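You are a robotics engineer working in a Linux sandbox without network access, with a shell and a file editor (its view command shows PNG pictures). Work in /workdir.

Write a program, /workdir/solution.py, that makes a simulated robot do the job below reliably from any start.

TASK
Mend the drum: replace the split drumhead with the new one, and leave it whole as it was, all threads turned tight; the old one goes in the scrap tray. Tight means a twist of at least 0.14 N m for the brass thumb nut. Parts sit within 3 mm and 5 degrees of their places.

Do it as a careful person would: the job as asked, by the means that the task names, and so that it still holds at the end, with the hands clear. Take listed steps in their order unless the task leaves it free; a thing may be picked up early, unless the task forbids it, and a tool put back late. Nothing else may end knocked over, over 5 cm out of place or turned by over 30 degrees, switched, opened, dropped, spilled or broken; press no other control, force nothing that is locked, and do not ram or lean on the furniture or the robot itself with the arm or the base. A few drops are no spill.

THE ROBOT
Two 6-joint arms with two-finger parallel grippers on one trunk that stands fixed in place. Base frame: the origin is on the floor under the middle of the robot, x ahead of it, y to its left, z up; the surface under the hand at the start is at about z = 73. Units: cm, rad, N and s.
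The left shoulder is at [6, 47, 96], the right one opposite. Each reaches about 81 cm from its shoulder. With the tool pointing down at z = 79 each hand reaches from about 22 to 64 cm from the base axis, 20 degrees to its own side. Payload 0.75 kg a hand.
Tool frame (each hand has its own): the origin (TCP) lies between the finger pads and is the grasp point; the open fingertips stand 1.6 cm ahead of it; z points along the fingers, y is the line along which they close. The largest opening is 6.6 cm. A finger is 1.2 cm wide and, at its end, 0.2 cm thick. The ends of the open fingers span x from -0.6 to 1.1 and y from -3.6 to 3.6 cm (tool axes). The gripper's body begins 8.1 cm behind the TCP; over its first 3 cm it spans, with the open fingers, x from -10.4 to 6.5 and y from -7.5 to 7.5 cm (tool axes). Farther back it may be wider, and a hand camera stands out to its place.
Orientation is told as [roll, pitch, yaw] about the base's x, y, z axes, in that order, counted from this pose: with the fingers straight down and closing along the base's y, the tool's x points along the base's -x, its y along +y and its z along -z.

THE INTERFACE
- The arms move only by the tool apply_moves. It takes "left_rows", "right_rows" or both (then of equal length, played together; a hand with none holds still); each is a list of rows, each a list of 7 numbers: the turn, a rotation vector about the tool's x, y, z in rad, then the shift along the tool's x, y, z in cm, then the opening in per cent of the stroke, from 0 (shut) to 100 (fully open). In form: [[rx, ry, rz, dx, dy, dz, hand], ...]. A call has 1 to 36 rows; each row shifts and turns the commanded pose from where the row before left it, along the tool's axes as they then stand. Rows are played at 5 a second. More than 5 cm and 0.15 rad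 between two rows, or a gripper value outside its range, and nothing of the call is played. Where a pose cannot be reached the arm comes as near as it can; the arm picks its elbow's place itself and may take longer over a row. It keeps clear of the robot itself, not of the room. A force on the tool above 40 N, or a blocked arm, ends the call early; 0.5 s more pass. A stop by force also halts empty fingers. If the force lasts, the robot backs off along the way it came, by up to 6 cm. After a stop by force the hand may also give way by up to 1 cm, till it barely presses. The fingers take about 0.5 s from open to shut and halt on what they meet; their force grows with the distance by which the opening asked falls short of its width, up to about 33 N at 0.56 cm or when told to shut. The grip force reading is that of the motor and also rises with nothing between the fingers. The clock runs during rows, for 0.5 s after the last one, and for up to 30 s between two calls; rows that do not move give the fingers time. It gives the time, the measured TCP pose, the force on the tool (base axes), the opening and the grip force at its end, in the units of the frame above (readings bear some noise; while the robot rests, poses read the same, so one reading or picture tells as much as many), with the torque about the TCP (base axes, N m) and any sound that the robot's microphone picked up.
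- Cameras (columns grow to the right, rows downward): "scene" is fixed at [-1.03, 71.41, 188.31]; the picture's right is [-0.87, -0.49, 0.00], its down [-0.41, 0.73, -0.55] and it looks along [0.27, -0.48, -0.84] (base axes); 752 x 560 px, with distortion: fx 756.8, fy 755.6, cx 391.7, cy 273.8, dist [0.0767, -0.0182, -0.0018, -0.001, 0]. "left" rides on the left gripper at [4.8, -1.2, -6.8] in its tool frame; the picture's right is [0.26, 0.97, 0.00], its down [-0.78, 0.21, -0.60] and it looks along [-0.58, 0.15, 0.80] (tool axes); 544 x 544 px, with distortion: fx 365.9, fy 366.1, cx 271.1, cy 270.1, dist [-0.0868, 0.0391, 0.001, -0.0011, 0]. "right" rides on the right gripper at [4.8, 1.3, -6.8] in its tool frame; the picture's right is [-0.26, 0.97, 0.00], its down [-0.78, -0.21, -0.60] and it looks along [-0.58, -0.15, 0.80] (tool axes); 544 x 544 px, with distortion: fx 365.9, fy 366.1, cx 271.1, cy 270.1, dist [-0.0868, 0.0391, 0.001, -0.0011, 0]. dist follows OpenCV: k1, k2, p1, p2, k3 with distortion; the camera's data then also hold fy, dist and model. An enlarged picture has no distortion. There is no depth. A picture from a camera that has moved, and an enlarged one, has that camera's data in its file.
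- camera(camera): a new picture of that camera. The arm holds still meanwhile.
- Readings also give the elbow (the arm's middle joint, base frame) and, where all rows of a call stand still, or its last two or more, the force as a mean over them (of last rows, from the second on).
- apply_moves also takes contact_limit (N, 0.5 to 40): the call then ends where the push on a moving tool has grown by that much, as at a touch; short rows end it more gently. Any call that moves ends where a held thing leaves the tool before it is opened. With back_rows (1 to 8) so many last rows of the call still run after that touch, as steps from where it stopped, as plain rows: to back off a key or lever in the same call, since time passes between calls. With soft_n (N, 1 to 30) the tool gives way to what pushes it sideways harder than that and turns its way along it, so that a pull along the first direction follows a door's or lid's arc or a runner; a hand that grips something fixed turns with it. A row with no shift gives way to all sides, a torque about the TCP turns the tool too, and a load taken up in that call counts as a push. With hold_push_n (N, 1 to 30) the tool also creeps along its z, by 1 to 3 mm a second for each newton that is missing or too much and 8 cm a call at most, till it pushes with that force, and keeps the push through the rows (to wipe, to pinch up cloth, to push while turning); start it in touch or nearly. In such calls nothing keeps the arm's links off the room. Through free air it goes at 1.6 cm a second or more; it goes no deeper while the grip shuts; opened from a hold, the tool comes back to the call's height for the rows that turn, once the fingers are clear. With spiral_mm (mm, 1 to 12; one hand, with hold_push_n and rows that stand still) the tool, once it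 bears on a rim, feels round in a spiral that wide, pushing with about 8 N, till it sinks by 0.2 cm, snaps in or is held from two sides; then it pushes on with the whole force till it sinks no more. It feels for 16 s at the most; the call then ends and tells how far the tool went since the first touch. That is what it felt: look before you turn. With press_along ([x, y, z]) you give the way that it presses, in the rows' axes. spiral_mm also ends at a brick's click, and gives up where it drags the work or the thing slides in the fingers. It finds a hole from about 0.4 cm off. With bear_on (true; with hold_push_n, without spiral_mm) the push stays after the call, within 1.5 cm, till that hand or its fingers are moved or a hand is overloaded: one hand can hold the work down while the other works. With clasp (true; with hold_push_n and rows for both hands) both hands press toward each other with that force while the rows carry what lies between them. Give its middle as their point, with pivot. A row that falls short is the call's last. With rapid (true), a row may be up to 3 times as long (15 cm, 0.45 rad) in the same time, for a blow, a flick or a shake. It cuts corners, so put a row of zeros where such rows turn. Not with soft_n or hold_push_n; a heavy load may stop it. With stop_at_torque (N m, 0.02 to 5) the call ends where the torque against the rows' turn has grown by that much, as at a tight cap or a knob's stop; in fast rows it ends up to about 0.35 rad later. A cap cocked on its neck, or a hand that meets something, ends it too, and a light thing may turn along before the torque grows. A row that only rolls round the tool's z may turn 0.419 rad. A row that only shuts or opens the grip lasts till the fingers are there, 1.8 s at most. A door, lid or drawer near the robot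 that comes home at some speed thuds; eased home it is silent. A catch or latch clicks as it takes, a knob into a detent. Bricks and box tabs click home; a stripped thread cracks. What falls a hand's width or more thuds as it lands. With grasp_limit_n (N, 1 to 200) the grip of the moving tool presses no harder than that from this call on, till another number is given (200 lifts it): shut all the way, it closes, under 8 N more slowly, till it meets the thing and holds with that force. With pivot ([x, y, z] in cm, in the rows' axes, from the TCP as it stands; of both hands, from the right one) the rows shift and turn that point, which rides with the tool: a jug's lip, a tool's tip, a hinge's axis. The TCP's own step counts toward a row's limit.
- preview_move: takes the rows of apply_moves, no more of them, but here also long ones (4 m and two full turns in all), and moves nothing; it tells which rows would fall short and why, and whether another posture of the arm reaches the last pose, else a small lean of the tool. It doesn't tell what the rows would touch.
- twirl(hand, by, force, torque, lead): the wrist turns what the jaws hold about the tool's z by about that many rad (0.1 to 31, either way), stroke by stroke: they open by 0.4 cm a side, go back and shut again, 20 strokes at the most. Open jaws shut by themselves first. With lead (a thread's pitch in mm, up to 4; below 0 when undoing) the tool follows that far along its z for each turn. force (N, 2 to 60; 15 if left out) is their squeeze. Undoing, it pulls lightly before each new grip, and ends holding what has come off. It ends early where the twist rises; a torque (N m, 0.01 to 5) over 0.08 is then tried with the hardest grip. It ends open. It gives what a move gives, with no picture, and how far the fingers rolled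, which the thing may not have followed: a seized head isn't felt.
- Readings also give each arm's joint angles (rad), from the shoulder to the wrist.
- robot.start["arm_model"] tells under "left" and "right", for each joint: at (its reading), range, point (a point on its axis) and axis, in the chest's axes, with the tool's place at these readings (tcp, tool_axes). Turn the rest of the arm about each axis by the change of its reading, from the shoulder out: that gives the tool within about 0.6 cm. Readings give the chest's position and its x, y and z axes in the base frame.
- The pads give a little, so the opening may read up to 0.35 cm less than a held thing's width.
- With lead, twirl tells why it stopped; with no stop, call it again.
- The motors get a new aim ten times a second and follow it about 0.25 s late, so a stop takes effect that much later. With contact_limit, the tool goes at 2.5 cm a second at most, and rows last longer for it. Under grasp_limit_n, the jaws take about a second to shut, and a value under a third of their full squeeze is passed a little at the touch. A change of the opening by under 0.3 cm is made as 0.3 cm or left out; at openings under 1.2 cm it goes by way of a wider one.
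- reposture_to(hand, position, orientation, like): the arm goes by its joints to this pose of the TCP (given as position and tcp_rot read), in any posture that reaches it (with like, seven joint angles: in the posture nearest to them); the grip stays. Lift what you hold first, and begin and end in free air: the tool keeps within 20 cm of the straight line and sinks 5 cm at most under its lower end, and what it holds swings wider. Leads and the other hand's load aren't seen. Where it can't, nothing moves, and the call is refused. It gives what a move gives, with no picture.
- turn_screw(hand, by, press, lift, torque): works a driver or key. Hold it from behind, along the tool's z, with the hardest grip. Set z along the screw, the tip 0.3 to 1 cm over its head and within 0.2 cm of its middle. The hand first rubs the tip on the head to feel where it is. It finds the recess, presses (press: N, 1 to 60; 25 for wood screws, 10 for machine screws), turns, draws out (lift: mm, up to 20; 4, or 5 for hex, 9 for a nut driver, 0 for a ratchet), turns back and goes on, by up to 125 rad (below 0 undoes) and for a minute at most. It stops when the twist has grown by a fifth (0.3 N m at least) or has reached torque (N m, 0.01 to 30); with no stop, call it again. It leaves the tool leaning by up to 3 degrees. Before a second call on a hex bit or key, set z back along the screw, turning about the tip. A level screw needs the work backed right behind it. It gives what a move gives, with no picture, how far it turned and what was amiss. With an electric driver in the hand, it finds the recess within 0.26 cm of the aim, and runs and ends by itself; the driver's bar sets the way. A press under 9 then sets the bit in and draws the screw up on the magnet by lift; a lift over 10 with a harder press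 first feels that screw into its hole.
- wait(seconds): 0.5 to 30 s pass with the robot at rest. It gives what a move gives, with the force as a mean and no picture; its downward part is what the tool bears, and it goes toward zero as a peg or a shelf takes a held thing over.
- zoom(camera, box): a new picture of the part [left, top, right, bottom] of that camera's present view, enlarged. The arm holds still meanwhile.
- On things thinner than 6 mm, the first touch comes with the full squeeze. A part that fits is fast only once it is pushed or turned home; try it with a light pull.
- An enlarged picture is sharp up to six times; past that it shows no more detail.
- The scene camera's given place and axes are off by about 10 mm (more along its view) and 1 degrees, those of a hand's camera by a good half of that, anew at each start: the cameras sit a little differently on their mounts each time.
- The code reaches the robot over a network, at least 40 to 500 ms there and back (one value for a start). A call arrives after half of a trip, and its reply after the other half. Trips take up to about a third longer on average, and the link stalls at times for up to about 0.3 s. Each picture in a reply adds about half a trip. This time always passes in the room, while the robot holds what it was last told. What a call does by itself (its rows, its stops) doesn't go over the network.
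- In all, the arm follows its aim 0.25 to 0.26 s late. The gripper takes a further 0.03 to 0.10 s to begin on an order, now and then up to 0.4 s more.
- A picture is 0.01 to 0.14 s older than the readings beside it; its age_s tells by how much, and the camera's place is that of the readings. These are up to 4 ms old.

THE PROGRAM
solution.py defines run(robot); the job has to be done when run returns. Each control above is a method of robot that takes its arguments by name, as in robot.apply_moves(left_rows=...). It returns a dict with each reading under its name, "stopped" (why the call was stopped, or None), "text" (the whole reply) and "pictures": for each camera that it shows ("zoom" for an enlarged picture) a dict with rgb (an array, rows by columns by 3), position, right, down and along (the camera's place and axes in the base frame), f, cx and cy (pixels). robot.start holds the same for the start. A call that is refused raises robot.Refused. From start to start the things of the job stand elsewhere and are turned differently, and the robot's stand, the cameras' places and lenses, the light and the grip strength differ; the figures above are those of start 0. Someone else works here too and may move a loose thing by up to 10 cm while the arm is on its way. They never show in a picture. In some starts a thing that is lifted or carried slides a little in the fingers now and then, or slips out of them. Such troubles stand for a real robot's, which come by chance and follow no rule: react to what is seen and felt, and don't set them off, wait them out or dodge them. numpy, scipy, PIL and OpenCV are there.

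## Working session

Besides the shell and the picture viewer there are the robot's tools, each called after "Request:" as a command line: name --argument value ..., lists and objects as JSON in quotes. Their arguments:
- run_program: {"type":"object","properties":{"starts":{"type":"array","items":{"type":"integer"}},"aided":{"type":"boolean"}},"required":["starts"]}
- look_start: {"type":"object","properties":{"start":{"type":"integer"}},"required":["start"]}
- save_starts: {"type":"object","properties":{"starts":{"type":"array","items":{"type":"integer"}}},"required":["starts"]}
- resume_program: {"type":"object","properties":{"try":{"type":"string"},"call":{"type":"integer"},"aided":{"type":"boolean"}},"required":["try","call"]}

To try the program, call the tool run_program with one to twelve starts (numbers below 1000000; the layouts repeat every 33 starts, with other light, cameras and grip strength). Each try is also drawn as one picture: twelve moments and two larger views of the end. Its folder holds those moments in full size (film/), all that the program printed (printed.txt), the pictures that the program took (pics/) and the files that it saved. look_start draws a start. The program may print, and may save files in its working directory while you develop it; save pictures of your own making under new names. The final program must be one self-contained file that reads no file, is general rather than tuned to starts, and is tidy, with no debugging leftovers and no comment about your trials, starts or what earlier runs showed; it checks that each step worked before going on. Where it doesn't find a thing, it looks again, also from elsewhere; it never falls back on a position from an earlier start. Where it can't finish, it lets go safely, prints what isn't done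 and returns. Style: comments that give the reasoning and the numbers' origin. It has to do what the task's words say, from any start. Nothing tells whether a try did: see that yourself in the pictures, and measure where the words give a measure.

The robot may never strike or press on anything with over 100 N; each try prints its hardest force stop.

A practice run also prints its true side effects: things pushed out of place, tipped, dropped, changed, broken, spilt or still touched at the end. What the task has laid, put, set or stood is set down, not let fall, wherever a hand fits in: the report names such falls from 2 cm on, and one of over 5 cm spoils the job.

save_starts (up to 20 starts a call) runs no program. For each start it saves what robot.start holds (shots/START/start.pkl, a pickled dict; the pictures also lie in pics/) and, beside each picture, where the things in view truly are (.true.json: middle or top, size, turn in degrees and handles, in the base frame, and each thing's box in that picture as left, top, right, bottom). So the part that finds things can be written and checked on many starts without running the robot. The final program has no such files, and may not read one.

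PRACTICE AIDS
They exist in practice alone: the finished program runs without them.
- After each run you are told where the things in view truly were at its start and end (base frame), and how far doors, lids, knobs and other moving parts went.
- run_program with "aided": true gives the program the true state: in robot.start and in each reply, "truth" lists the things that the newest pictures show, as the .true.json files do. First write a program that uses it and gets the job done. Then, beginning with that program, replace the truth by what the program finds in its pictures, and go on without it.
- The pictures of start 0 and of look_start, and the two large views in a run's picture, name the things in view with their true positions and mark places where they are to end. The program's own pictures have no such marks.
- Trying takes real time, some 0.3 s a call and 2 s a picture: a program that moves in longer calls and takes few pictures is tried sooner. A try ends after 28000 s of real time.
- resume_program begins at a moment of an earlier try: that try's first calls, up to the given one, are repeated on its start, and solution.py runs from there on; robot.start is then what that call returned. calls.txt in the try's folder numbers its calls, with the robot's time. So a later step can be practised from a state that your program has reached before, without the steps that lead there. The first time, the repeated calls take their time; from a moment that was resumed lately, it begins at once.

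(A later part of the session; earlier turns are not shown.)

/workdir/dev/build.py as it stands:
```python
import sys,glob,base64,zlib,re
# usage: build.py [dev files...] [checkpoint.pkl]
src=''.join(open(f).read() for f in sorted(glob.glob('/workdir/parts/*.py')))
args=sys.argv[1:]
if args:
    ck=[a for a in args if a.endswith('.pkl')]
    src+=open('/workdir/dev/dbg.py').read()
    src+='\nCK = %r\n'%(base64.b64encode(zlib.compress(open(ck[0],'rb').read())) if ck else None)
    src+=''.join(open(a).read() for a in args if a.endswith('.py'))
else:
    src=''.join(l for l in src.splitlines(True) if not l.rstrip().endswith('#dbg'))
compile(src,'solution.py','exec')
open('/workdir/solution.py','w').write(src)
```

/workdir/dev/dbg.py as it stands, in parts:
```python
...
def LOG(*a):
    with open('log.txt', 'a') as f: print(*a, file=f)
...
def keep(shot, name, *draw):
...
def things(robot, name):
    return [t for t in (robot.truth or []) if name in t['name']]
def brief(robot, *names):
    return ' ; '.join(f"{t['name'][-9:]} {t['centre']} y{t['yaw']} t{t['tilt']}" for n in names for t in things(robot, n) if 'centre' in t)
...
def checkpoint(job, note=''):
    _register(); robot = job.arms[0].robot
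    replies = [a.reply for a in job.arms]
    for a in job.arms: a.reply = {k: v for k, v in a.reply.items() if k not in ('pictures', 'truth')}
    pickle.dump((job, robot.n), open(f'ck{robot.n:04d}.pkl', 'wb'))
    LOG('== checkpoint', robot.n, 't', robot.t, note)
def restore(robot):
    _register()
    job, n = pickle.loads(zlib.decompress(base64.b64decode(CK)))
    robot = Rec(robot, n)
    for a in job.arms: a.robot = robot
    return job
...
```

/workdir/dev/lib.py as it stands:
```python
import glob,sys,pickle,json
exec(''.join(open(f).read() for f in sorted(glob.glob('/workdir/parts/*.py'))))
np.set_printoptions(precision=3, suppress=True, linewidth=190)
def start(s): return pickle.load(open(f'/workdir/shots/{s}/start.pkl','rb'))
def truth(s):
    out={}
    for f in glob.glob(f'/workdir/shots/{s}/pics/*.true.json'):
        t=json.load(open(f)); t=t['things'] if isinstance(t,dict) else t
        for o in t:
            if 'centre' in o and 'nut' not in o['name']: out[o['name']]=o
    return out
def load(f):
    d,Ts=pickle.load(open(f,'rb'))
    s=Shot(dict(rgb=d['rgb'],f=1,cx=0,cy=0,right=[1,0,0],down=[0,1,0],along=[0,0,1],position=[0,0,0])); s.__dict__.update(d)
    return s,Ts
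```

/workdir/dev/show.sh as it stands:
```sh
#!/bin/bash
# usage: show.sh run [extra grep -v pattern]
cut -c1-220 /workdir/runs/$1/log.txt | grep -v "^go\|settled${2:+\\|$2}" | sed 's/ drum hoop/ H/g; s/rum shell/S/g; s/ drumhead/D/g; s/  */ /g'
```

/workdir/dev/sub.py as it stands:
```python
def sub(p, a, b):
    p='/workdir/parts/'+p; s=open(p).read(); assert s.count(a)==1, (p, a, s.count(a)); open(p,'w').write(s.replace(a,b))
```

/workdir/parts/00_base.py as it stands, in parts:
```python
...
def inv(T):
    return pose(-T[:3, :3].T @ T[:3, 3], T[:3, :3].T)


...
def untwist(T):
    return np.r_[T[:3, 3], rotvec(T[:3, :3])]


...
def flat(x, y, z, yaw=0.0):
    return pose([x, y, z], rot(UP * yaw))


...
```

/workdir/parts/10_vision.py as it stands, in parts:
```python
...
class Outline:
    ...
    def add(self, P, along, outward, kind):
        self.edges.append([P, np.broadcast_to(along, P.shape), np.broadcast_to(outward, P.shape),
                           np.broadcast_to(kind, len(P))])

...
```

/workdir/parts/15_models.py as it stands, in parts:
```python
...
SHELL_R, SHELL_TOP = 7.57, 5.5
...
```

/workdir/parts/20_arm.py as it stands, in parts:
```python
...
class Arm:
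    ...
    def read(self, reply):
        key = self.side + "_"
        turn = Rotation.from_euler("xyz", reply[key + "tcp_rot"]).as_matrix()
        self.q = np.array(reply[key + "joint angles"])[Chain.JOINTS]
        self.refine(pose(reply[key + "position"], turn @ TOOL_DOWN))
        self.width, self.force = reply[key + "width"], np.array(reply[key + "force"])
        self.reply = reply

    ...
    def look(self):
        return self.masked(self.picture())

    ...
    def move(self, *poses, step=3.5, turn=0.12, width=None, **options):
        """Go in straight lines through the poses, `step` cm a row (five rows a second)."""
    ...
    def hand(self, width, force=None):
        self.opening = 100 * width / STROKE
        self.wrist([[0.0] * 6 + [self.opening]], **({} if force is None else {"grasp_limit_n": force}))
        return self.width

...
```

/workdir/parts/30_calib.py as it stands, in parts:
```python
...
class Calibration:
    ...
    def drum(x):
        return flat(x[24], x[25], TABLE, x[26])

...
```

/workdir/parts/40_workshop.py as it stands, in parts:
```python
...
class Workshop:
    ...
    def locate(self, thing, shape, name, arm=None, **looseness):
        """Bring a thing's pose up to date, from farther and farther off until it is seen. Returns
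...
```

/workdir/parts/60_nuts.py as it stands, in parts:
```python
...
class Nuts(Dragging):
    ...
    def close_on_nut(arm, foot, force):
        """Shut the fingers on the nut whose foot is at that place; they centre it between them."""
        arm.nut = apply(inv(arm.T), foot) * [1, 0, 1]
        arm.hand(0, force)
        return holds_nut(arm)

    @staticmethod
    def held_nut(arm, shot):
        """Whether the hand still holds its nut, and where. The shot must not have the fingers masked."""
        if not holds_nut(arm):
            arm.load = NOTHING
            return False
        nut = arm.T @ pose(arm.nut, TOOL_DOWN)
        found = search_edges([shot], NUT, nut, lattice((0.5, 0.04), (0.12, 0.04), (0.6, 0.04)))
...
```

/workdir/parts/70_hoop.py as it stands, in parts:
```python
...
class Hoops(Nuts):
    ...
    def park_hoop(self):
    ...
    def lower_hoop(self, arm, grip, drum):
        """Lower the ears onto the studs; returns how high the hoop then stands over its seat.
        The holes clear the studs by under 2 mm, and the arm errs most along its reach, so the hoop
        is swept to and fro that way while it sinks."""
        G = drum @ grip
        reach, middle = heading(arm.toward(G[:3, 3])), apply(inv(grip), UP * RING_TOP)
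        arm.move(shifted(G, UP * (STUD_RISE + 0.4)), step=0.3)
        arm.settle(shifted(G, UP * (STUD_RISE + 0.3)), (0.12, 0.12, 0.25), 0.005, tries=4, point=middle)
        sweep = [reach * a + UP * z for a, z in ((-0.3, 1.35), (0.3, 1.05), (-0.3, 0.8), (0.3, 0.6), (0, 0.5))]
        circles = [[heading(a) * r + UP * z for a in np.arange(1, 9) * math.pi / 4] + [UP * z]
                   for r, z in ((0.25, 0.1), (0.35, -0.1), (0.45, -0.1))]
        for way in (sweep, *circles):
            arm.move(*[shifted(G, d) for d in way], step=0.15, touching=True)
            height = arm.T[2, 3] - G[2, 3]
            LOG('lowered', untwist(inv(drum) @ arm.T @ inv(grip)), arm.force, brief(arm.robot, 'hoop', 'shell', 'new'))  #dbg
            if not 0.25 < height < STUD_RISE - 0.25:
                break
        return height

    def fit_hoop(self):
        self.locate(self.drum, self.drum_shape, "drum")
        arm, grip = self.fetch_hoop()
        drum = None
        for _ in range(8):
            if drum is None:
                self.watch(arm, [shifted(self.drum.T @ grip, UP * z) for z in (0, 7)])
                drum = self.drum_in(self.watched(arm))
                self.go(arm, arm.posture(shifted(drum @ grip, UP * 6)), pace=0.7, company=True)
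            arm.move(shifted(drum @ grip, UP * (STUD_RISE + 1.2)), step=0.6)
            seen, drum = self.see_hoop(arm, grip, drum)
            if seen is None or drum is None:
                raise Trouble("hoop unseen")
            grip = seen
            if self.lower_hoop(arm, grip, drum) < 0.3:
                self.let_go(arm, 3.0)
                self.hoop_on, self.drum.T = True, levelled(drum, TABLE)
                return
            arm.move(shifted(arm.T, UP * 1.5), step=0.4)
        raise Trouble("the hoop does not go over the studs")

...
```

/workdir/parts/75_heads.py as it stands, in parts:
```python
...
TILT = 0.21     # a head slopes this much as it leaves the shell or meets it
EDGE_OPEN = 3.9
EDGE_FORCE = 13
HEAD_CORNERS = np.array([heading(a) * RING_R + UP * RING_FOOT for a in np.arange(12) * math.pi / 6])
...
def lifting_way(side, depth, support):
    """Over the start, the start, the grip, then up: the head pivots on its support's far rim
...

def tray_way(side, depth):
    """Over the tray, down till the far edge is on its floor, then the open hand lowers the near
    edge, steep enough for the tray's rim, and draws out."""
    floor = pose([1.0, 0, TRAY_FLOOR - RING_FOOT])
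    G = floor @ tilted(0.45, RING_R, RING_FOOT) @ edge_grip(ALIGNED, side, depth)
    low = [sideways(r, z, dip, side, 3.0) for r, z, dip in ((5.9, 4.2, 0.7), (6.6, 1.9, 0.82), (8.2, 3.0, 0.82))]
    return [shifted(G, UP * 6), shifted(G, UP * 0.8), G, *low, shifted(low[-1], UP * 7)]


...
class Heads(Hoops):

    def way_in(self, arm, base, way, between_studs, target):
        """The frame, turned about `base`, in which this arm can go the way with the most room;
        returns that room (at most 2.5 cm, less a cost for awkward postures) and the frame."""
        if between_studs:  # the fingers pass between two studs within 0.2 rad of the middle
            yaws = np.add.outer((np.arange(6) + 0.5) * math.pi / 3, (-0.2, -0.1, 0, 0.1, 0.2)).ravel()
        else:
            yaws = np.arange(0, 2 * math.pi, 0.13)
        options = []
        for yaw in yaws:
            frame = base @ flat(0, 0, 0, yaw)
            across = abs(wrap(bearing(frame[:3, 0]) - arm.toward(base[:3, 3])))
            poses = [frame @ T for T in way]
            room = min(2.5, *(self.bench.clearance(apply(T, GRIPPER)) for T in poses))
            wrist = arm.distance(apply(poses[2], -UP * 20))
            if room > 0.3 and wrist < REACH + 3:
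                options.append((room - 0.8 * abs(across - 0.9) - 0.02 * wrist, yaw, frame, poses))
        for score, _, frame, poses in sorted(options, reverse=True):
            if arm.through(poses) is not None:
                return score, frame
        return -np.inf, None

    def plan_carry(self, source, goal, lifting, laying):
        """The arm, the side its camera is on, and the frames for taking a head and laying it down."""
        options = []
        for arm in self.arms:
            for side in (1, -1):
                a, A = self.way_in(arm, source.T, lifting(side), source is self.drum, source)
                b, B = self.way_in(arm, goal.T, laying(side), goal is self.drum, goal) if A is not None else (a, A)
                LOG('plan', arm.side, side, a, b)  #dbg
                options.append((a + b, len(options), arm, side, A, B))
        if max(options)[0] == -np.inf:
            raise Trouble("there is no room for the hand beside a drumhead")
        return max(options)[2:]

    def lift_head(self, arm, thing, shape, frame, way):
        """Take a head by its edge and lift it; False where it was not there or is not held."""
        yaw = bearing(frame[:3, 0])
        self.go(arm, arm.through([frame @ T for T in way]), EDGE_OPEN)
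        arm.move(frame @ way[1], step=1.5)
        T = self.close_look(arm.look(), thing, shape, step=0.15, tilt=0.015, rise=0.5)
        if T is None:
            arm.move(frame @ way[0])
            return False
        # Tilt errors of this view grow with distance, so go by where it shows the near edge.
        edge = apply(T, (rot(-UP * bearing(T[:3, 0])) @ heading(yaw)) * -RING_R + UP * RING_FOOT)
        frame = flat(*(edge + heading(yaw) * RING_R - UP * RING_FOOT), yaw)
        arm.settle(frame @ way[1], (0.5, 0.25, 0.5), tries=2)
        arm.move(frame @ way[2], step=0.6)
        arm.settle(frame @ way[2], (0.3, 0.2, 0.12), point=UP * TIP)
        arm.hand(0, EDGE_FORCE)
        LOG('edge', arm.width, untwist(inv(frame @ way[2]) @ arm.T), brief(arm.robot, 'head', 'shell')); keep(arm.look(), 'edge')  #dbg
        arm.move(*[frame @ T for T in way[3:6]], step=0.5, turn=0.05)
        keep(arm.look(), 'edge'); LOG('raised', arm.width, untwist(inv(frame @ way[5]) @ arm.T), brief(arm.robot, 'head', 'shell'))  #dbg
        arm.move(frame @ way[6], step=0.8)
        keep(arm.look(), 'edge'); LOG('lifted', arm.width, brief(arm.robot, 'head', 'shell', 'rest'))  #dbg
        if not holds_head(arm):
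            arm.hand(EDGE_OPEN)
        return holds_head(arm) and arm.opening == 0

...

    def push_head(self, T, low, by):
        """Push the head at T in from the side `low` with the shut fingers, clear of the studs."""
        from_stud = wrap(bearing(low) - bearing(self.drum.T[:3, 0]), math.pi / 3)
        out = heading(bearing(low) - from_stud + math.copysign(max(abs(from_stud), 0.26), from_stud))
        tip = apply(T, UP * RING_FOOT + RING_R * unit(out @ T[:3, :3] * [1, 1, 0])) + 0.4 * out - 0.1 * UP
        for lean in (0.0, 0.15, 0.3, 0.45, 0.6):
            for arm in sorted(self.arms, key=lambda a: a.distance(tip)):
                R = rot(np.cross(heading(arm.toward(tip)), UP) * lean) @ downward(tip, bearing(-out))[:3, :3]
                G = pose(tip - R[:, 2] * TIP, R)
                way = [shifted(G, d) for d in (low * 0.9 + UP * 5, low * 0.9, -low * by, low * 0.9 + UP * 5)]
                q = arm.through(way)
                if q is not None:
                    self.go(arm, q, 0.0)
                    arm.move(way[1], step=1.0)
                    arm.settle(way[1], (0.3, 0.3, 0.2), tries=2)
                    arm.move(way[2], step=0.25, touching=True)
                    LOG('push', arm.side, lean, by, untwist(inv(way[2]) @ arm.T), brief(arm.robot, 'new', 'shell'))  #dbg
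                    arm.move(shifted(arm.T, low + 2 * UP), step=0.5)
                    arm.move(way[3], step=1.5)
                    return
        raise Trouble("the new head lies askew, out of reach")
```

```bash
cd /workdir && for r in 030 031 032 033; do echo "--- $r"; dev/show.sh ${r}_start11 "close\|plan\|locate\|watch" | tail -22; done; echo; dev/show.sh 034_start11 "close\|plan\|locate\|watch" | head -60
```

```text
--- 030
lowered [-0.117 -0.137 0.682 -0.007 0.004 0.005] H [44.8, -0.8, 79.5] y16.0 t1 ; S [44.7, -0.9, 76.2] y16.0 t0
[18] see hoop 0.96 0.87 [0.026 0.002 2.509 0.003 0.002 0.001] [-0.047 -0.002 -0.003 0. 0. -0.001] H [44.7, -0.8, 81.4] y16.0 t0 ; S [44.7, -0.9, 76.2] y16.0 t0
lowered [-0.037 -0.068 0.624 0.001 -0.002 0.002] H [44.8, -0.7, 79.5] y16.0 t0 ; S [44.8, -0.8, 76.2] y16.0 t0
lowered [-0.12 -0.179 0.603 -0.005 0.006 0.003] H [44.9, -0.7, 79.5] y16.0 t1 ; S [44.8, -0.8, 76.2] y16.0 t0
[19] see hoop 0.93 0.81 [ 0.226 0.028 2.681 -0.003 -0.004 0.003] [-0.055 -0.103 -0.004 0. 0. -0. ] H [44.6, -0.8, 81.6] y16.0 t1 ; S [44.8, -0.8, 76.2] y16.0 t0
lowered [-0.186 0.093 0.911 -0. 0.006 0.002] H [44.9, -0.9, 79.8] y16.0 t0 ; S [44.9, -0.8, 76.2] y16.0 t0
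lowered [-0.096 -0.078 0.647 -0.007 0.004 0.002] H [44.9, -0.7, 79.6] y16.0 t1 ; S [44.8, -0.8, 76.2] y16.0 t0
[20] see hoop 0.93 0.82 [-0.028 -0.04 2.58 -0.004 0.002 0.001] [-0.053 -0.002 -0.004 0. 0. -0.004] H [44.9, -0.8, 81.5] y16.0 t1 ; S [44.8, -0.8, 76.2] y16.0 t0
lowered [-0.112 -0.026 0.563 0.003 0.003 0.004] H [44.9, -0.7, 79.5] y16.0 t0 ; S [44.9, -0.8, 76.2] y16.0 t0
lowered [-0.181 -0.187 0.632 -0.009 0.004 0.003] H [45.0, -0.6, 79.5] y16.0 t1 ; S [44.9, -0.7, 76.2] y16.0 t0
[21] see hoop 0.95 0.82 [-0.163 0.182 2.697 -0. 0.008 -0.004] [-0.043 -0.111 -0.005 0. 0. -0.002] H [45.0, -0.9, 81.6] y16.0 t1 ; S [44.9, -0.7, 76.2] y16.0 t0
lowered [ 0.152 -0.035 0.849 -0.004 -0.002 0.008] H [44.8, -0.6, 79.7] y16.0 t1 ; S [44.9, -0.7, 76.2] y16.0 t0
lowered [ 0.041 -0.126 0.545 -0.006 0.003 0.004] H [44.9, -0.6, 79.5] y16.0 t1 ; S [44.9, -0.7, 76.2] y16.0 t0
[22] see hoop 0.95 0.79 [0.04 0.102 2.544 0.002 0.01 0.004] [ 0.044 -0.05 -0.003 0. 0. -0.002] H [44.8, -0.7, 81.5] y16.0 t1 ; S [44.9, -0.7, 76.2] y16.0 t0
lowered [-0.089 -0.003 0.582 -0.002 -0.006 -0. ] H [45.0, -0.6, 79.6] y16.0 t1 ; S [44.9, -0.7, 76.2] y16.0 t0
lowered [-0.131 -0.04 0.601 -0.008 0. -0. ] H [45.0, -0.6, 79.6] y16.0 t1 ; S [44.9, -0.7, 76.2] y16.0 t0
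[23] see hoop 0.93 0.8 [-0.181 0.008 2.55 0.001 -0.002 -0.004] [ 0.022 0.089 -0.003 0. 0.001 -0.004] H [45.1, -0.8, 81.5] y15.0 t0 ; S [44.9, -0.7, 76.2] y16.0 t0
lowered [-0.015 -0.069 0.556 -0.003 -0.002 0.001] H [44.9, -0.6, 79.5] y15.0 t1 ; S [44.8, -0.7, 76.2] y15.0 t0
lowered [-0.145 -0.254 0.585 -0.009 0.004 0.001] H [45.0, -0.5, 79.6] y16.0 t1 ; S [44.9, -0.6, 76.2] y16.0 t0
[24] see hoop 0.95 0.8 [-0.057 -0.145 2.778 -0.008 0.006 0.003] [-0.002 -0.099 -0.005 0. 0. -0.001] H [44.9, -0.6, 81.7] y16.0 t1 ; S [44.9, -0.7, 76.2] y16.0 t0
lowered [-0.059 0.021 0.682 -0.003 -0.001 -0.005] H [44.9, -0.6, 79.8] y15.0 t3 ; S [44.9, -0.7, 76.2] y15.0 t0
lowered [-0.06 -0.045 0.59 -0.009 0.005 0.001] H [44.9, -0.6, 79.6] y15.0 t1 ; S [44.9, -0.7, 76.2] y15.0 t0
--- 031
wall right 0.16 [-0.116 0.243 0.043 -0.006 -0.005 0.011]
drum in 0.92 [-0.078 -0.018 -0.01 0.001 0.001 -0.005]
[4] see hoop 0.95 0.82 [-0.176 0.04 2.343 0.014 0.002 0.029] [ 0.036 0.009 -0.002 0. 0.001 0.001] H [44.9, -0.9, 81.2] y18.0 t1 ; S [44.7, -0.9, 76.2] y16.0 t0
lowered [-0.008 -0.021 0.421 -0.004 0.003 0.007] [12.8 12.7 -2.9] H [44.7, -0.8, 79.3] y16.0 t1 ; S [44.7, -0.9, 76.2] y16.0 t0 ; D [44.7, -0.8, 78.0] y-53.0 t0
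lowered [ 0.045 -0.052 0.37 -0.005 0.003 0.005] [ 2.5 3.5 -2.1] H [44.6, -0.8, 79.3] y16.0 t1 ; S [44.7, -0.8, 76.2] y16.0 t0 ; D [44.7, -0.8, 78.0] y-53.0 t0
lowered [-0.072 -0.336 0.421 -0.017 0.003 0. ] [10.7 11.3 1.3] H [44.8, -0.6, 79.3] y16.0 t1 ; S [44.8, -0.7, 76.2] y16.0 t0 ; D [44.8, -0.6, 78.0] y-54.0 t0
lowered [-0.132 -0.185 0.361 -0.01 0.006 0.004] [10.6 11.1 2.1] H [44.8, -0.7, 79.3] y16.0 t1 ; S [44.8, -0.7, 76.2] y16.0 t0 ; D [44.8, -0.7, 78.0] y-53.0 t0
== checkpoint 524 t 1064.6 hoop on
--- 032
press right -2.0 4 [-0.043 0.052 -0.14 ] [1.1 2.8 6.4] H [44.8, -0.7, 79.3] y16.0 t1 ; S [44.8, -0.7, 76.2] y16.0 t0 ; D [44.8, -0.7, 78.0] y-54.0 t0
press right -2.0 10 [-0.022 0.072 -0.15 ] [-0.8 -0.5 11.1] H [44.8, -0.7, 79.3] y16.0 t1 ; S [44.8, -0.7, 76.2] y16.0 t0 ; D [44.9, -0.7, 78.0] y-54.0 t0
press right -2.0 20 [ 0.186 0.237 -0.169] [-0.2 -0.9 21.2] H [45.0, -0.5, 79.3] y16.0 t1 ; S [44.9, -0.6, 76.2] y16.0 t0 ; D [45.0, -0.5, 78.0] y-54.0 t0
after H [45.0, -0.5, 79.3] y16.0 t1 ; S [44.9, -0.6, 76.2] y16.0 t0 ; D [45.0, -0.5, 78.0] y-54.0 t0
press left 1.6 4 [ 0.135 -0.145 0.119] [ 4. -3.3 7. ] H [45.1, -0.6, 79.2] y16.0 t1 ; S [44.9, -0.6, 76.2] y16.0 t0 ; D [45.1, -0.6, 78.0] y-54.0 t0
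press left 1.6 10 [ 0.148 -0.18 0.088] [ 2.6 -2.2 11.4] H [45.1, -0.6, 79.2] y16.0 t1 ; S [45.0, -0.6, 76.2] y16.0 t0 ; D [45.1, -0.6, 78.0] y-54.0 t0
press left 1.6 20 [ 0.35 -0.354 -0.06 ] [-3.8 4.8 20.2] H [45.2, -0.8, 79.2] y16.0 t1 ; S [45.1, -0.8, 76.2] y16.0 t0 ; D [45.2, -0.8, 78.0] y-54.0 t0
after H [45.2, -0.8, 79.2] y16.0 t1 ; S [45.1, -0.8, 76.2] y16.0 t0 ; D [45.2, -0.8, 78.0] y-54.0 t0
press right -1.0 4 [0.246 0.031 0.11 ] [-5.3 -3.5 5.3] H [45.4, -0.6, 79.2] y17.0 t1 ; S [45.3, -0.6, 76.2] y17.0 t0 ; D [45.4, -0.6, 78.0] y-53.0 t0
press right -1.0 10 [0.29 0.051 0.064] [ 2.3 3.4 10.2] H [45.4, -0.6, 79.2] y17.0 t1 ; S [45.3, -0.6, 76.2] y17.0 t0 ; D [45.4, -0.6, 78.0] y-53.0 t0
press right -1.0 20 [ 0.56 0.224 -0.088] [ 4.4 4.7 21.7] H [45.5, -0.5, 79.2] y18.0 t1 ; S [45.4, -0.5, 76.2] y18.0 t0 ; D [45.5, -0.5, 78.0] y-52.0 t0
after H [45.5, -0.5, 79.2] y18.0 t1 ; S [45.4, -0.5, 76.2] y18.0 t0 ; D [45.5, -0.5, 78.0] y-52.0 t0
press left 2.8 4 [ 0.212 -0.054 -0.216] [-4.7 6.5 6.5] H [45.5, -0.5, 79.2] y18.0 t1 ; S [45.4, -0.5, 76.2] y18.0 t0 ; D [45.6, -0.5, 78.0] y-52.0 t0
press left 2.8 10 [ 0.255 -0.137 -0.216] [-1.4 1.3 13.1] H [45.6, -0.6, 79.2] y18.0 t2 ; S [45.5, -0.6, 76.2] y18.0 t0 ; D [45.6, -0.6, 78.0] y-52.0 t0
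press left 2.8 20 [ 0.38 -0.375 -0.275] [ 0.2 0.7 20.5] H [45.7, -0.7, 79.2] y18.0 t2 ; S [45.6, -0.7, 76.2] y18.0 t0 ; D [45.7, -0.8, 78.0] y-51.0 t0
after H [45.7, -0.7, 79.2] y18.0 t2 ; S [45.6, -0.7, 76.2] y18.0 t0 ; D [45.7, -0.7, 78.0] y-52.0 t0
--- 033
#### nut on 1 right
[4] held 0.67 60 [-0.005 -0.028 -0.222 -0. 0.03 -0. ]
fetched 2.11 S [44.8, -0.7, 76.2] y16.0 t0 [35.5, -14.9, 77.1] y73.0 t0
[6] held 0.68 59 [-0.072 0.013 -0.031 -0.002 0.026 -0. ]

#### nut on 1 right
[4] held 0.55 58 [-0.039 0. 2.298] [0.004 0.051 0.017]
fetched 2.11 [35.5, -14.8, 77.2] y74.0 t0
[5] held 0.61 57 [-0.043 0. 2.281] [0. 0.048 0.079]
[6] ear 0.89 38 [-0.034 -0.082 0.016 -0. 0. -0.014]
over stud [0.033 0.091 1.062] [3.4 3.7 3. ] [37.5, -8.3, 80.3] y-118.0 t3 S [44.8, -0.8, 76.2] y16.0 t0
on stud [0.038 0.01 0.783] [0.3 0.8 6.8] [37.5, -8.3, 80.1] y-119.0 t0
first turn None [ 0.068 -0.01 0.531] [-0.8 0. 3.6] [37.5, -8.6, 80.0] y-83.0 t0
 nut 1 0.68 74 lift 0.513 in tool [-0.082 -0.213 1.765] [37.5, -8.3, 80.0] y-80.0 t0 [44.5, -0.7, 76.2] y17.0 t0
run 0.513 None 2.89 0.06 2.11 H [44.4, -0.7, 79.1] y16.0 t1
 nut 1 0.82 88 lift 0.431 in tool [-0.12 0.075 2.995] [37.2, -8.5, 80.0] y-46.0 t0 [44.3, -0.9, 76.2] y16.0 t0
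run 0.431 None 2.89 0.06 2.11 H [44.3, -1.0, 79.1] y17.0 t1
 nut 1 0.74 88 lift 0.344 in tool [-0.003 -0.002 2.652] [37.1, -8.6, 79.9] y-14.0 t0 [44.3, -1.1, 76.2] y17.0 t0
run 0.344 None 2.89 0.05 2.07 H [44.3, -1.0, 79.1] y17.0 t0
 nut 1 0.76 88 lift 0.257 in tool [0.008 0.028 2.856] [37.1, -8.7, 79.8] y16.0 t0 [44.2, -1.1, 76.2] y17.0 t0
run 0.257 None 2.89 0.04 2.07 H [44.3, -1.1, 79.1] y17.0 t0
 nut 1 0.81 88 lift 0.17 in tool [-0.05 0.096 3.011] [37.1, -8.7, 79.7] y46.0 t0 [44.3, -1.1, 76.2] y17.0 t0
run 0.17 None 2.89 0.07 2.07 H [44.2, -1.1, 79.1] y16.0 t1
 nut 1 0.8 88 lift 0.086 in tool [0.026 0.081 3.025] [37.0, -8.8, 79.6] y75.0 t0 [44.1, -1.3, 76.2] y16.0 t0
run 0.086 None 2.89 0.09 2.07 H [44.1, -1.3, 79.1] y17.0 t1
 nut 1 0.8 88 lift 0.002 in tool [0.187 0.075 3.061] [36.9, -8.9, 79.5] y107.0 t0 [44.1, -1.4, 76.2] y17.0 t0
run 0.002 None 2.89 0.0 2.11 H [44.0, -1.4, 79.3] y17.0 t2
 nut 1 0.78 88 lift 0.008 in tool [ 0.08 -0.032 3.161] [36.8, -9.0, 79.4] y136.0 t0 [44.0, -1.4, 76.2] y16.0 t0
 tighten 0.1 True 0.01 -2.7 [36.7, -8.9, 79.4] y126.0 t0 S [43.9, -1.4, 76.2] y16.0 t0
 tighten 0.04 True -0.006 -2.5 [36.7, -8.9, 79.4] y114.0 t0 S [43.9, -1.4, 76.2] y16.0 t0
 tighten 0.08 True -0.001 -2.31 [36.7, -8.9, 79.4] y103.0 t0 S [43.9, -1.4, 76.2] y16.0 t0
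 tighten 0.06 True -0.001 -2.1 [36.7, -8.8, 79.4] y91.0 t0 S [43.9, -1.4, 76.2] y16.0 t0
 tighten 0.05 True 0.004 -1.9 [36.7, -8.8, 79.4] y80.0 t0 S [43.9, -1.4, 76.2] y16.0 t0
 tighten 0.1 True -0.001 -1.7 [36.6, -8.8, 79.4] y69.0 t0 S [43.9, -1.4, 76.2] y16.0 t0
== checkpoint 609 t 1226.1 nut 1 on
#### nut on 5 left
[23] held 0.62 45 [0.054 0. 2.45 ] [ 0.001 -0.044 0.09 ]
fetched 2.07 [43.0, 14.6, 76.8] y7.0 t1
[24] held 0.69 45 [ 0.053 -0. 2.36 ] [ 0.001 -0.044 0.009]
[25] ear 0.87 31 [ 0.194 0.118 0.046 0. 0. -0.044]
over stud [-0.064 0.065 1.269] [-0.7 0.1 1.7] [40.9, 8.9, 80.8] y167.0 t0 S [43.9, -1.4, 76.2] y16.0 t0
on stud [ 0.166 -0.138 0.556] [-7.8 9. 4. ] [41.1, 8.7, 80.1] y167.0 t0
 call 625 apply_moves | stopped in row 14 (left hand): the torque grew by the amount asked; the commanded pose is now the measured one | stopped in row 14 (left hand): the torque grew by the amount asked; the commanded
first turn stopped in row 14 (left hand): the torque grew by the amount asked; the commanded pose is now the measured one [0.574 0.004 0.485] [ 1.8 -1.2 -0.5] [41.1, 8.7, 80.0] y-118.0 t0
 nut 5 0.64 84 lift 0.496 in tool [-0.035 0.054 2.429] [41.2, 8.7, 80.0] y-119.0 t0 [43.9, -1.4, 76.2] y15.0 t0
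 call 630 apply_moves | stopped in row 6 (left hand): the held thing left the tool; the commanded pose is now the measured one | stopped in row 6 (left hand): the held thing left the tool; the commanded pose is now the
run 0.496 stopped in row 6 (left hand): the held thing left the tool; the commanded pose is now the measured one -0.97 -0.03 0.08 H [44.5, -1.6, 79.3] y7.0 t3
```

```bash
cd /workdir && python3 - <<'E'
exec(open('/workdir/dev/lib.py').read())
import os
ss=sorted(int(s) for s in os.listdir('shots'))
t=truth(ss[0])
for k,v in t.items(): print(k,{a:b for a,b in v.items() if a not in('name','box')})
for s in ss:
    t=truth(s)
    print(s,{k[:8]:v['yaw'] for k,v in t.items() if any(n in k for n in('shell','new','tray','rest','split'))})
E
ls runs/030_start11 | head -50
```

```text
blue drum shell {'centre': [44.0, -3.1, 76.2], 'size': [19.9, 22.2, 6.3], 'yaw': -99.0, 'tilt': 0, 'foot_top_z': [73.0, 79.3]}
drum hoop {'centre': [44.0, -3.1, 79.0], 'size': [21.0, 23.0, 1.9], 'yaw': -99.0, 'tilt': 0, 'foot_top_z': [78.0, 79.9]}
new drumhead {'centre': [41.1, -32.5, 77.5], 'size': [16.8, 16.6, 1.4], 'yaw': -70.0, 'tilt': 0, 'foot_top_z': [76.8, 78.2]}
split drumhead {'centre': [44.0, -3.1, 78.0], 'size': [16.8, 16.6, 1.4], 'yaw': -99.0, 'tilt': 0, 'foot_top_z': [77.3, 78.7]}
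scrap tray {'centre': [33.4, 27.5, 74.4], 'size': [22.0, 22.0, 2.8], 'yaw': -78.0, 'tilt': 0, 'foot_top_z': [73.0, 75.8]}
0 {'blue dru': -99.0, 'new drum': -70.0, 'split dr': -99.0, 'scrap tr': -78.0}
1 {'blue dru': -79.0, 'new drum': -89.0, 'split dr': -79.0, 'scrap tr': -81.0}
2 {'blue dru': -116.0, 'new drum': -104.0, 'split dr': -116.0, 'scrap tr': -88.0}
3 {'blue dru': -86.0, 'new drum': -115.0, 'split dr': -86.0, 'scrap tr': -92.0}
4 {'blue dru': -71.0, 'new drum': -112.0, 'split dr': -71.0, 'scrap tr': -109.0}
5 {'blue dru': -70.0, 'new drum': -79.0, 'split dr': -70.0, 'scrap tr': -64.0}
6 {'blue dru': -113.0, 'new drum': -72.0, 'split dr': -113.0, 'scrap tr': -81.0}
7 {'blue dru': -54.0, 'new drum': -97.0, 'split dr': -54.0, 'scrap tr': -105.0}
8 {'blue dru': -63.0, 'new drum': -115.0, 'split dr': -63.0, 'scrap tr': -91.0}
9 {'blue dru': -136.0, 'new drum': -59.0, 'split dr': -136.0, 'scrap tr': -120.0}
10 {'blue dru': -85.0, 'new drum': -81.0, 'split dr': -85.0, 'scrap tr': -66.0}
11 {'blue dru': -132.0, 'new drum': -92.0, 'split dr': -132.0}
12 {'blue dru': -99.0, 'new drum': -53.0, 'split dr': -99.0, 'scrap tr': -109.0}
13 {'blue dru': -87.0, 'new drum': -117.0, 'split dr': -87.0, 'scrap tr': -87.0}
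14 {'blue dru': -67.0, 'new drum': -91.0, 'split dr': -67.0, 'scrap tr': -101.0}
15 {'blue dru': -120.0, 'new drum': -80.0, 'split dr': -120.0, 'scrap tr': -97.0}
16 {'blue dru': -68.0, 'new drum': -78.0, 'split dr': -68.0, 'round wo': -78.0, 'scrap tr': -97.0}
17 {'blue dru': -67.0, 'new drum': -94.0, 'split dr': -67.0, 'scrap tr': -96.0}
18 {'blue dru': -109.0, 'new drum': -94.0, 'split dr': -109.0, 'scrap tr': -86.0}
19 {'blue dru': -95.0, 'new drum': -69.0, 'split dr': -95.0, 'scrap tr': -114.0}
20 {'blue dru': -78.0, 'new drum': -76.0, 'split dr': -78.0, 'scrap tr': -94.0}
21 {'blue dru': -76.0, 'new drum': -126.0, 'split dr': -76.0, 'scrap tr': -101.0}
22 {'blue dru': -76.0, 'new drum': -122.0, 'split dr': -76.0, 'round wo': -122.0, 'scrap tr': -86.0}
23 {'blue dru': -123.0, 'new drum': -76.0, 'split dr': -123.0, 'scrap tr': -96.0}
24 {'blue dru': -81.0, 'new drum': -124.0, 'split dr': -81.0, 'scrap tr': -89.0}
25 {'blue dru': -129.0, 'new drum': -121.0, 'split dr': -129.0, 'scrap tr': -93.0}
26 {'blue dru': -122.0, 'new drum': -112.0, 'split dr': -122.0, 'scrap tr': -116.0}
27 {'blue dru': -114.0, 'new drum': -92.0, 'split dr': -114.0, 'scrap tr': -78.0}
28 {'blue dru': -94.0, 'new drum': -86.0, 'split dr': -94.0, 'scrap tr': -62.0}
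29 {'blue dru': -89.0, 'new drum': -71.0, 'split dr': -89.0, 'scrap tr': -112.0}
30 {'blue dru': -128.0, 'new drum': -105.0, 'split dr': -128.0, 'scrap tr': -74.0}
31 {'blue dru': -60.0, 'new drum': -94.0, 'split dr': -60.0, 'round wo': -94.0, 'scrap tr': -114.0}
32 {'blue dru': -125.0, 'new drum': -103.0, 'split dr': -125.0, 'scrap tr': -110.0}
calls.txt
ck0474.pkl
ck0494.pkl
ck0498.pkl
film
film.png
k001_newhead.jpg
k001_newhead.pkl
k002_drum.jpg
k002_drum.pkl
k003_close.jpg
k003_close.pkl
k004_edge.jpg
k004_edge.pkl
k005_edge.jpg
k005_edge.pkl
k006_edge.jpg
k006_edge.pkl
k007_whead.jpg
k007_whead.pkl
k008_seat.jpg
k008_seat.pkl
k009_seat.jpg
k009_seat.pkl
k010_seat.jpg
k010_seat.pkl
k011_seat.jpg
k011_seat.pkl
k012_seat.jpg
k012_seat.pkl
k013_newhead.jpg
k013_newhead.pkl
k014_drum.jpg
k014_drum.pkl
k015_hoop.jpg
k015_hoop.pkl
k016_close.jpg
k016_close.pkl
k017_hoop.jpg
k017_hoop.pkl
k018_hoop.jpg
k018_hoop.pkl
k019_hoop.jpg
k019_hoop.pkl
k020_hoop.jpg
k020_hoop.pkl
k021_hoop.jpg
k021_hoop.pkl
k022_hoop.jpg
k022_hoop.pkl
```

```bash
cd /workdir && python3 - <<'E'
exec(open('/workdir/dev/lib.py').read())
out=[]
for f in ['k001_newhead','k003_close','k013_newhead','k004_edge']:
    s,_=load(f'runs/030_start11/{f}.pkl'); out.append(cv2.resize(s.rgb[:,:,::-1],None,fx=1.5,fy=1.5,interpolation=cv2.INTER_CUBIC))
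cv2.imwrite('/tmp/m.png',np.vstack([np.hstack(out[:2]),np.hstack(out[2:])]))
E
```

```text
(no output)
```

View /tmp/m.png

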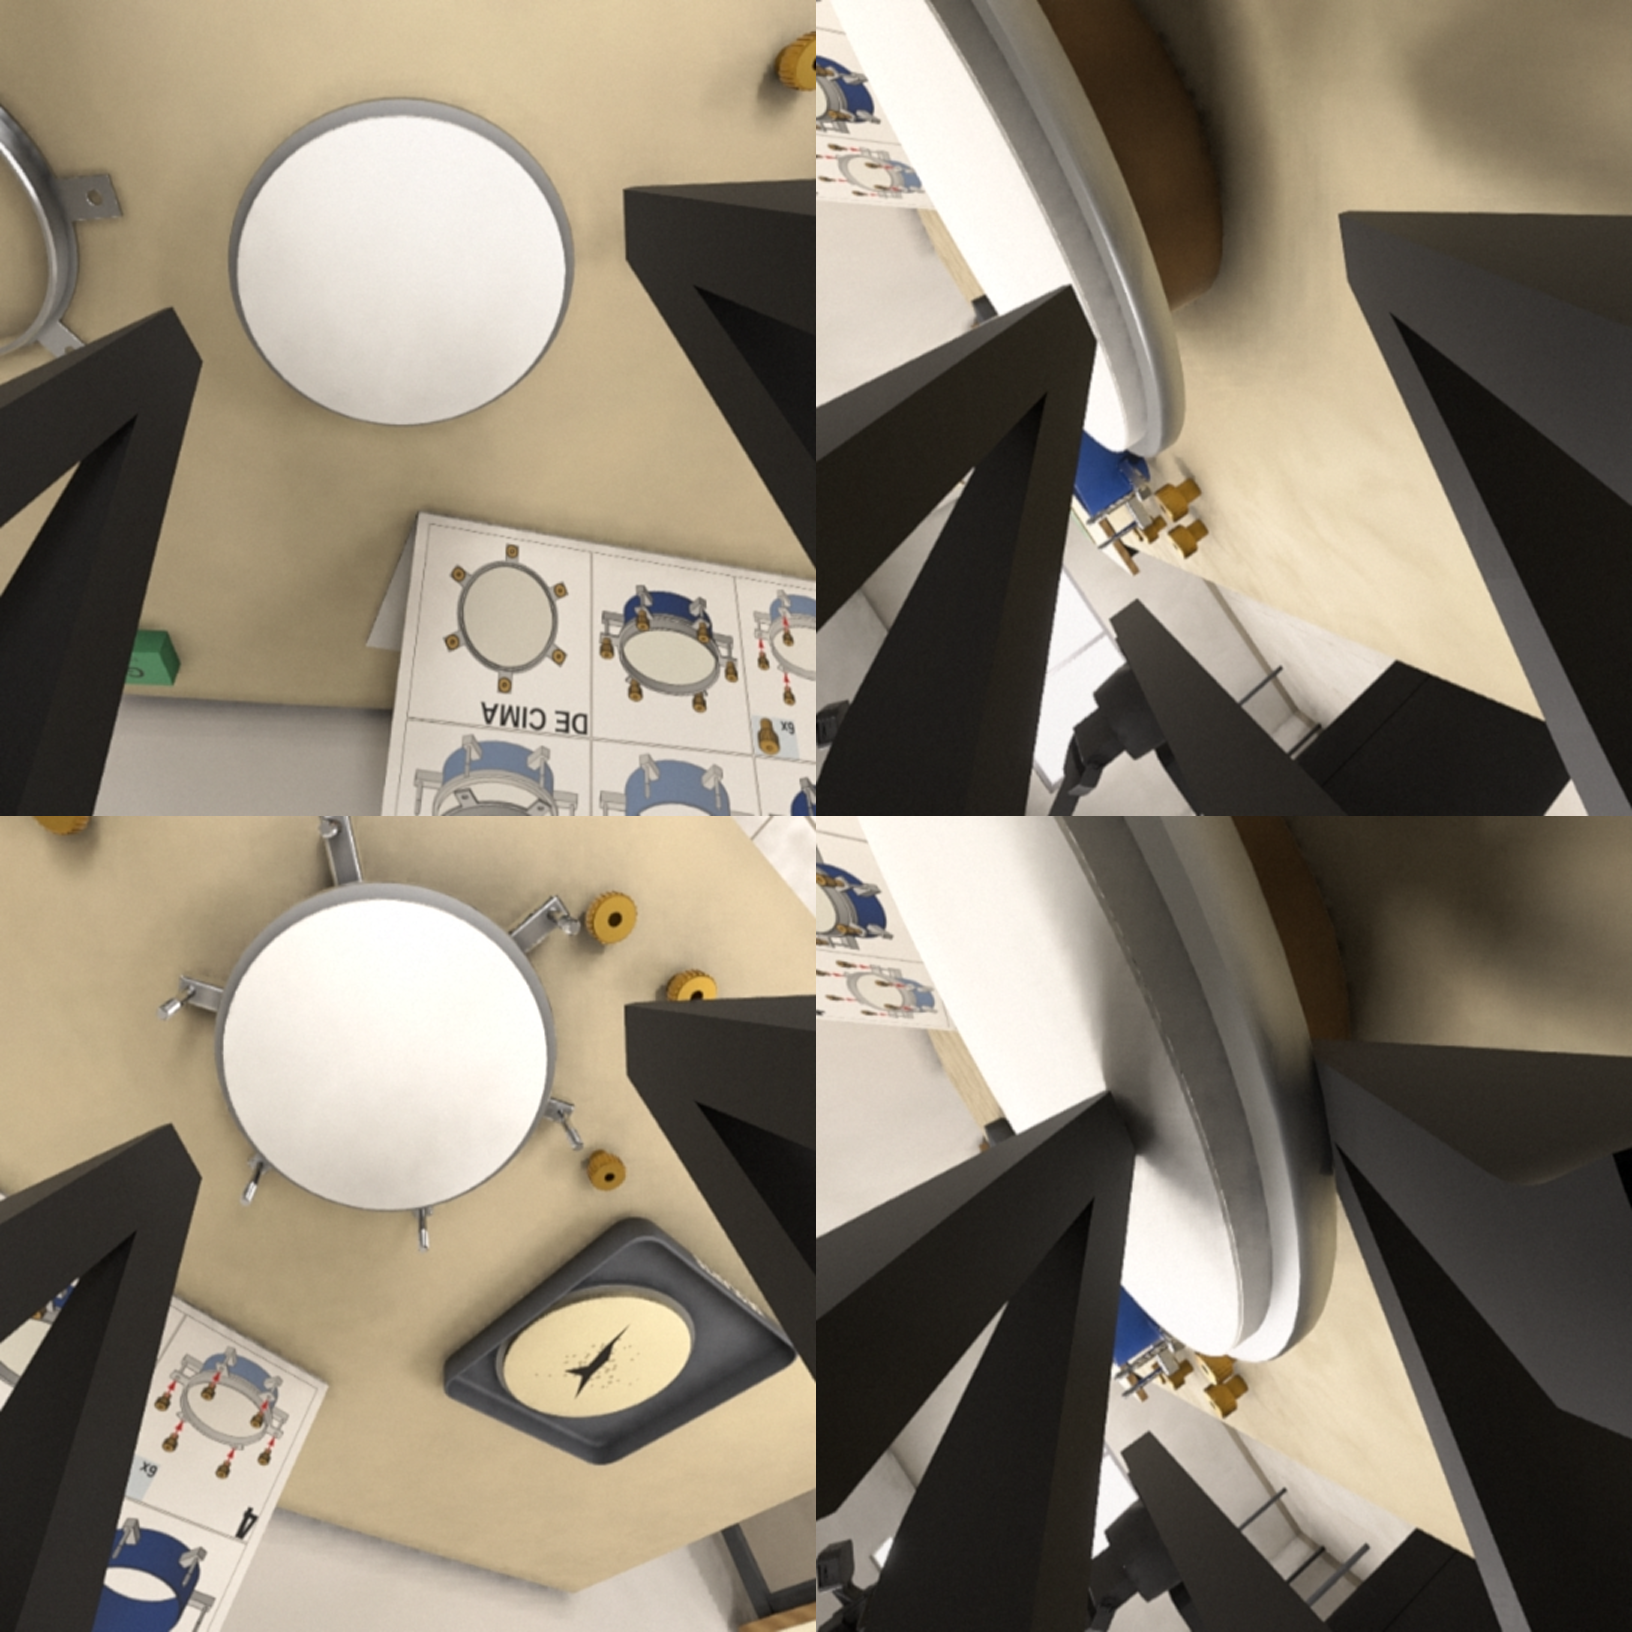

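```bash
cd /workdir && python3 - <<'E'
exec(open('/workdir/dev/sub.py').read())
sub('75_heads.py', '''    def lift_head(self, arm, thing, shape, frame, way):
        """Take a head by its edge and lift it; False where it was not there or is not held."""
''', '''    def grip_edge(self, arm, thing, shape, frame, way, force):
        """Close on a head's edge. Returns the frame as seen from close by, or None where the head
        was not there."""
''')
sub('75_heads.py', '''            arm.move(frame @ way[0])
            return False
''', '''            arm.move(frame @ way[0])
            return None
''')
sub('75_heads.py', '''        arm.hand(0, EDGE_FORCE)
        LOG('edge', arm.width, untwist(inv(frame @ way[2]) @ arm.T), brief(arm.robot, 'head', 'shell')); keep(arm.look(), 'edge')  #dbg
''', '''        arm.hand(0, force)
        LOG('edge', arm.width, untwist(inv(frame @ way[2]) @ arm.T), brief(arm.robot, 'head', 'shell'))  #dbg
        return frame

    def lift_head(self, arm, thing, shape, frame, way):
        """Take a head by its edge and lift it; False where it was not there or is not held."""
        frame = self.grip_edge(arm, thing, shape, frame, way, EDGE_FORCE)
        if frame is None:
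            return False
''')
sub('75_heads.py', '''def tray_way(side, depth):''', '''def turning_way(side, by):
    """In to the grip as for lifting, round the drum's axis, and out again."""
    way_in = lifting_way(side, 0.7, SHELL_R)[:3]
    return [flat(0, 0, 0, -by / 2) @ T for T in way_in] + [flat(0, 0, 0, by / 2) @ T for T in way_in[::-1]]


def tray_way(side, depth):''')
sub('75_heads.py', '''    def push_head(self''', '''    def turn_head(self, by):
        """Turn the seated head a little on the shell."""
        self.locate(self.drum, self.drum_shape, "drum")
        options = [(*self.way_in(arm, self.drum.T, turning_way(side, by), (-0.1, 0, 0.1)), arm, side)
                   for arm in self.arms for side in (1, -1)]
        _, frame, arm, side = max(options, key=lambda option: option[0])
        way = turning_way(side, by)
        if frame is not None:
            frame = self.grip_edge(arm, self.drum, self.drum_shape, frame, way, 5)
        if frame is not None:
            arm.move(frame @ way[3], step=0.3)
            LOG('turned', arm.width, brief(arm.robot, 'new', 'shell'))  #dbg
            arm.hand(EDGE_OPEN)
            arm.move(frame @ way[4], step=0.6)
            arm.move(frame @ way[5], step=1.5)

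    def push_head(self''')
sub('75_heads.py', "def way_in(self, arm, base, way, between_studs, target):", "def way_in(self, arm, base, way, between_studs):")
sub('75_heads.py', """        if between_studs:  # the fingers pass between two studs within 0.2 rad of the middle
            yaws = np.add.outer((np.arange(6) + 0.5) * math.pi / 3, (-0.2, -0.1, 0, 0.1, 0.2)).ravel()
""", """        if between_studs:
            yaws = np.add.outer((np.arange(6) + 0.5) * math.pi / 3, between_studs).ravel()
""")
sub('75_heads.py', "lifting(side), source is self.drum, source)", "lifting(side), GAP * (source is self.drum))")
sub('75_heads.py', "laying(side), goal is self.drum, goal)", "laying(side), GAP * (goal is self.drum))")
sub('75_heads.py', "EDGE_OPEN = 3.9\n", "GAP = (-0.2, -0.1, 0, 0.1, 0.2)  # the fingers pass between two studs at these angles from midway\nEDGE_OPEN = 3.9\n")
E
cat > dev/e24.py <<'E'
class Job(Tightening): pass
def rel(robot):
    return (things(robot, 'new')[0]['yaw'] - things(robot, 'shell')[0]['yaw']) % 60
def run(robot):
    job = restore(robot); robot = job.arms[0].robot
    job.head_on = True
    for i in range(5):
        job.turn_head(0.17 if i == 0 else 0.07)
        job.locate(job.drum, job.drum_shape, 'drum')
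        LOG('REL', rel(robot), brief(robot, 'new', 'shell'))
        try:
            job.fit_hoop()
        except Trouble as e:
            LOG(e); return
        job.locate(job.drum, job.drum_shape, 'drum')
        LOG('RESULT', rel(robot), brief(robot, 'hoop', 'new', 'shell'))
        checkpoint(job, 'hoop on')
        job.park_hoop()
E
python3 - <<'E'
exec(open('/workdir/dev/sub.py').read())
sub('70_hoop.py', "if self.lower_hoop(arm, grip, drum) < 0.3:", "if self.lower_hoop(arm, grip, drum) < 0.8:")
sub('70_hoop.py', "for r, z in ((0.25, 0.1), (0.35, -0.1), (0.45, -0.1))]", "for r, z in ((0.2, 0.2), (0.3, 0.1))]")
E
python3 dev/build.py dev/e24.py runs/030_start11/ck0498.pkl
```

```text
(no output)
```

Request:
resume_program --try "030_start11" --call 498 --aided true

```text
start 11: the program ran to its end; ended at 1612 s after 282 calls; force stops 0; side effects: none; picture: runs/039_start11/film.png
truly, at the start (base frame, cm): blue drum shell middle [47.5, -3.8, 76.2], turned -132.0 degrees; drum hoop middle [47.5, -3.8, 79.0], turned -132.0 degrees; new drumhead middle [47.0, -32.1, 77.5], turned -92.0 degrees; brass thumb nut middle [45.4, -14.0, 79.5], turned -132.0 degrees; brass thumb nut middle [55.3, -10.8, 79.5], turned -132.0 degrees; brass thumb nut middle [57.4, -0.6, 79.5], turned -132.0 degrees; brass thumb nut middle [49.6, 6.3, 79.5], turned -132.0 degrees; brass thumb nut middle [39.8, 3.1, 79.5], turned -132.0 degrees; brass thumb nut middle [37.6, -7.1, 79.5], turned -132.0 degrees; split drumhead middle [47.5, -3.8, 78.0], turned -132.0 degrees; drum scrap top [55.7, 29.8, 73.4], turned -92.0 degrees
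truly, at the end (base frame, cm): blue drum shell middle [42.8, -1.5, 76.2], turned 31.0 degrees; drum hoop middle [46.5, -59.1, 73.9], turned -36.0 degrees; new drumhead middle [42.7, -1.6, 78.0], turned -20.0 degrees; brass thumb nut middle [43.6, -18.9, 74.2], turned -42.0 degrees; brass thumb nut middle [43.1, 14.6, 74.2], turned 7.0 degrees; brass thumb nut middle [32.9, 10.2, 74.2], turned 85.0 degrees; brass thumb nut middle [35.6, -14.7, 74.2], turned 74.0 degrees; brass thumb nut middle [33.0, 4.1, 74.2], turned -41.0 degrees; brass thumb nut middle [32.6, -10.0, 74.2], turned -96.0 degrees; split drumhead middle [56.5, 28.2, 74.1], turned 44.0 degrees; drum scrap top [55.7, 29.8, 73.4], turned -92.0 degrees; round wooden rest middle [47.0, -32.1, 75.5], turned -92.0 degrees
```

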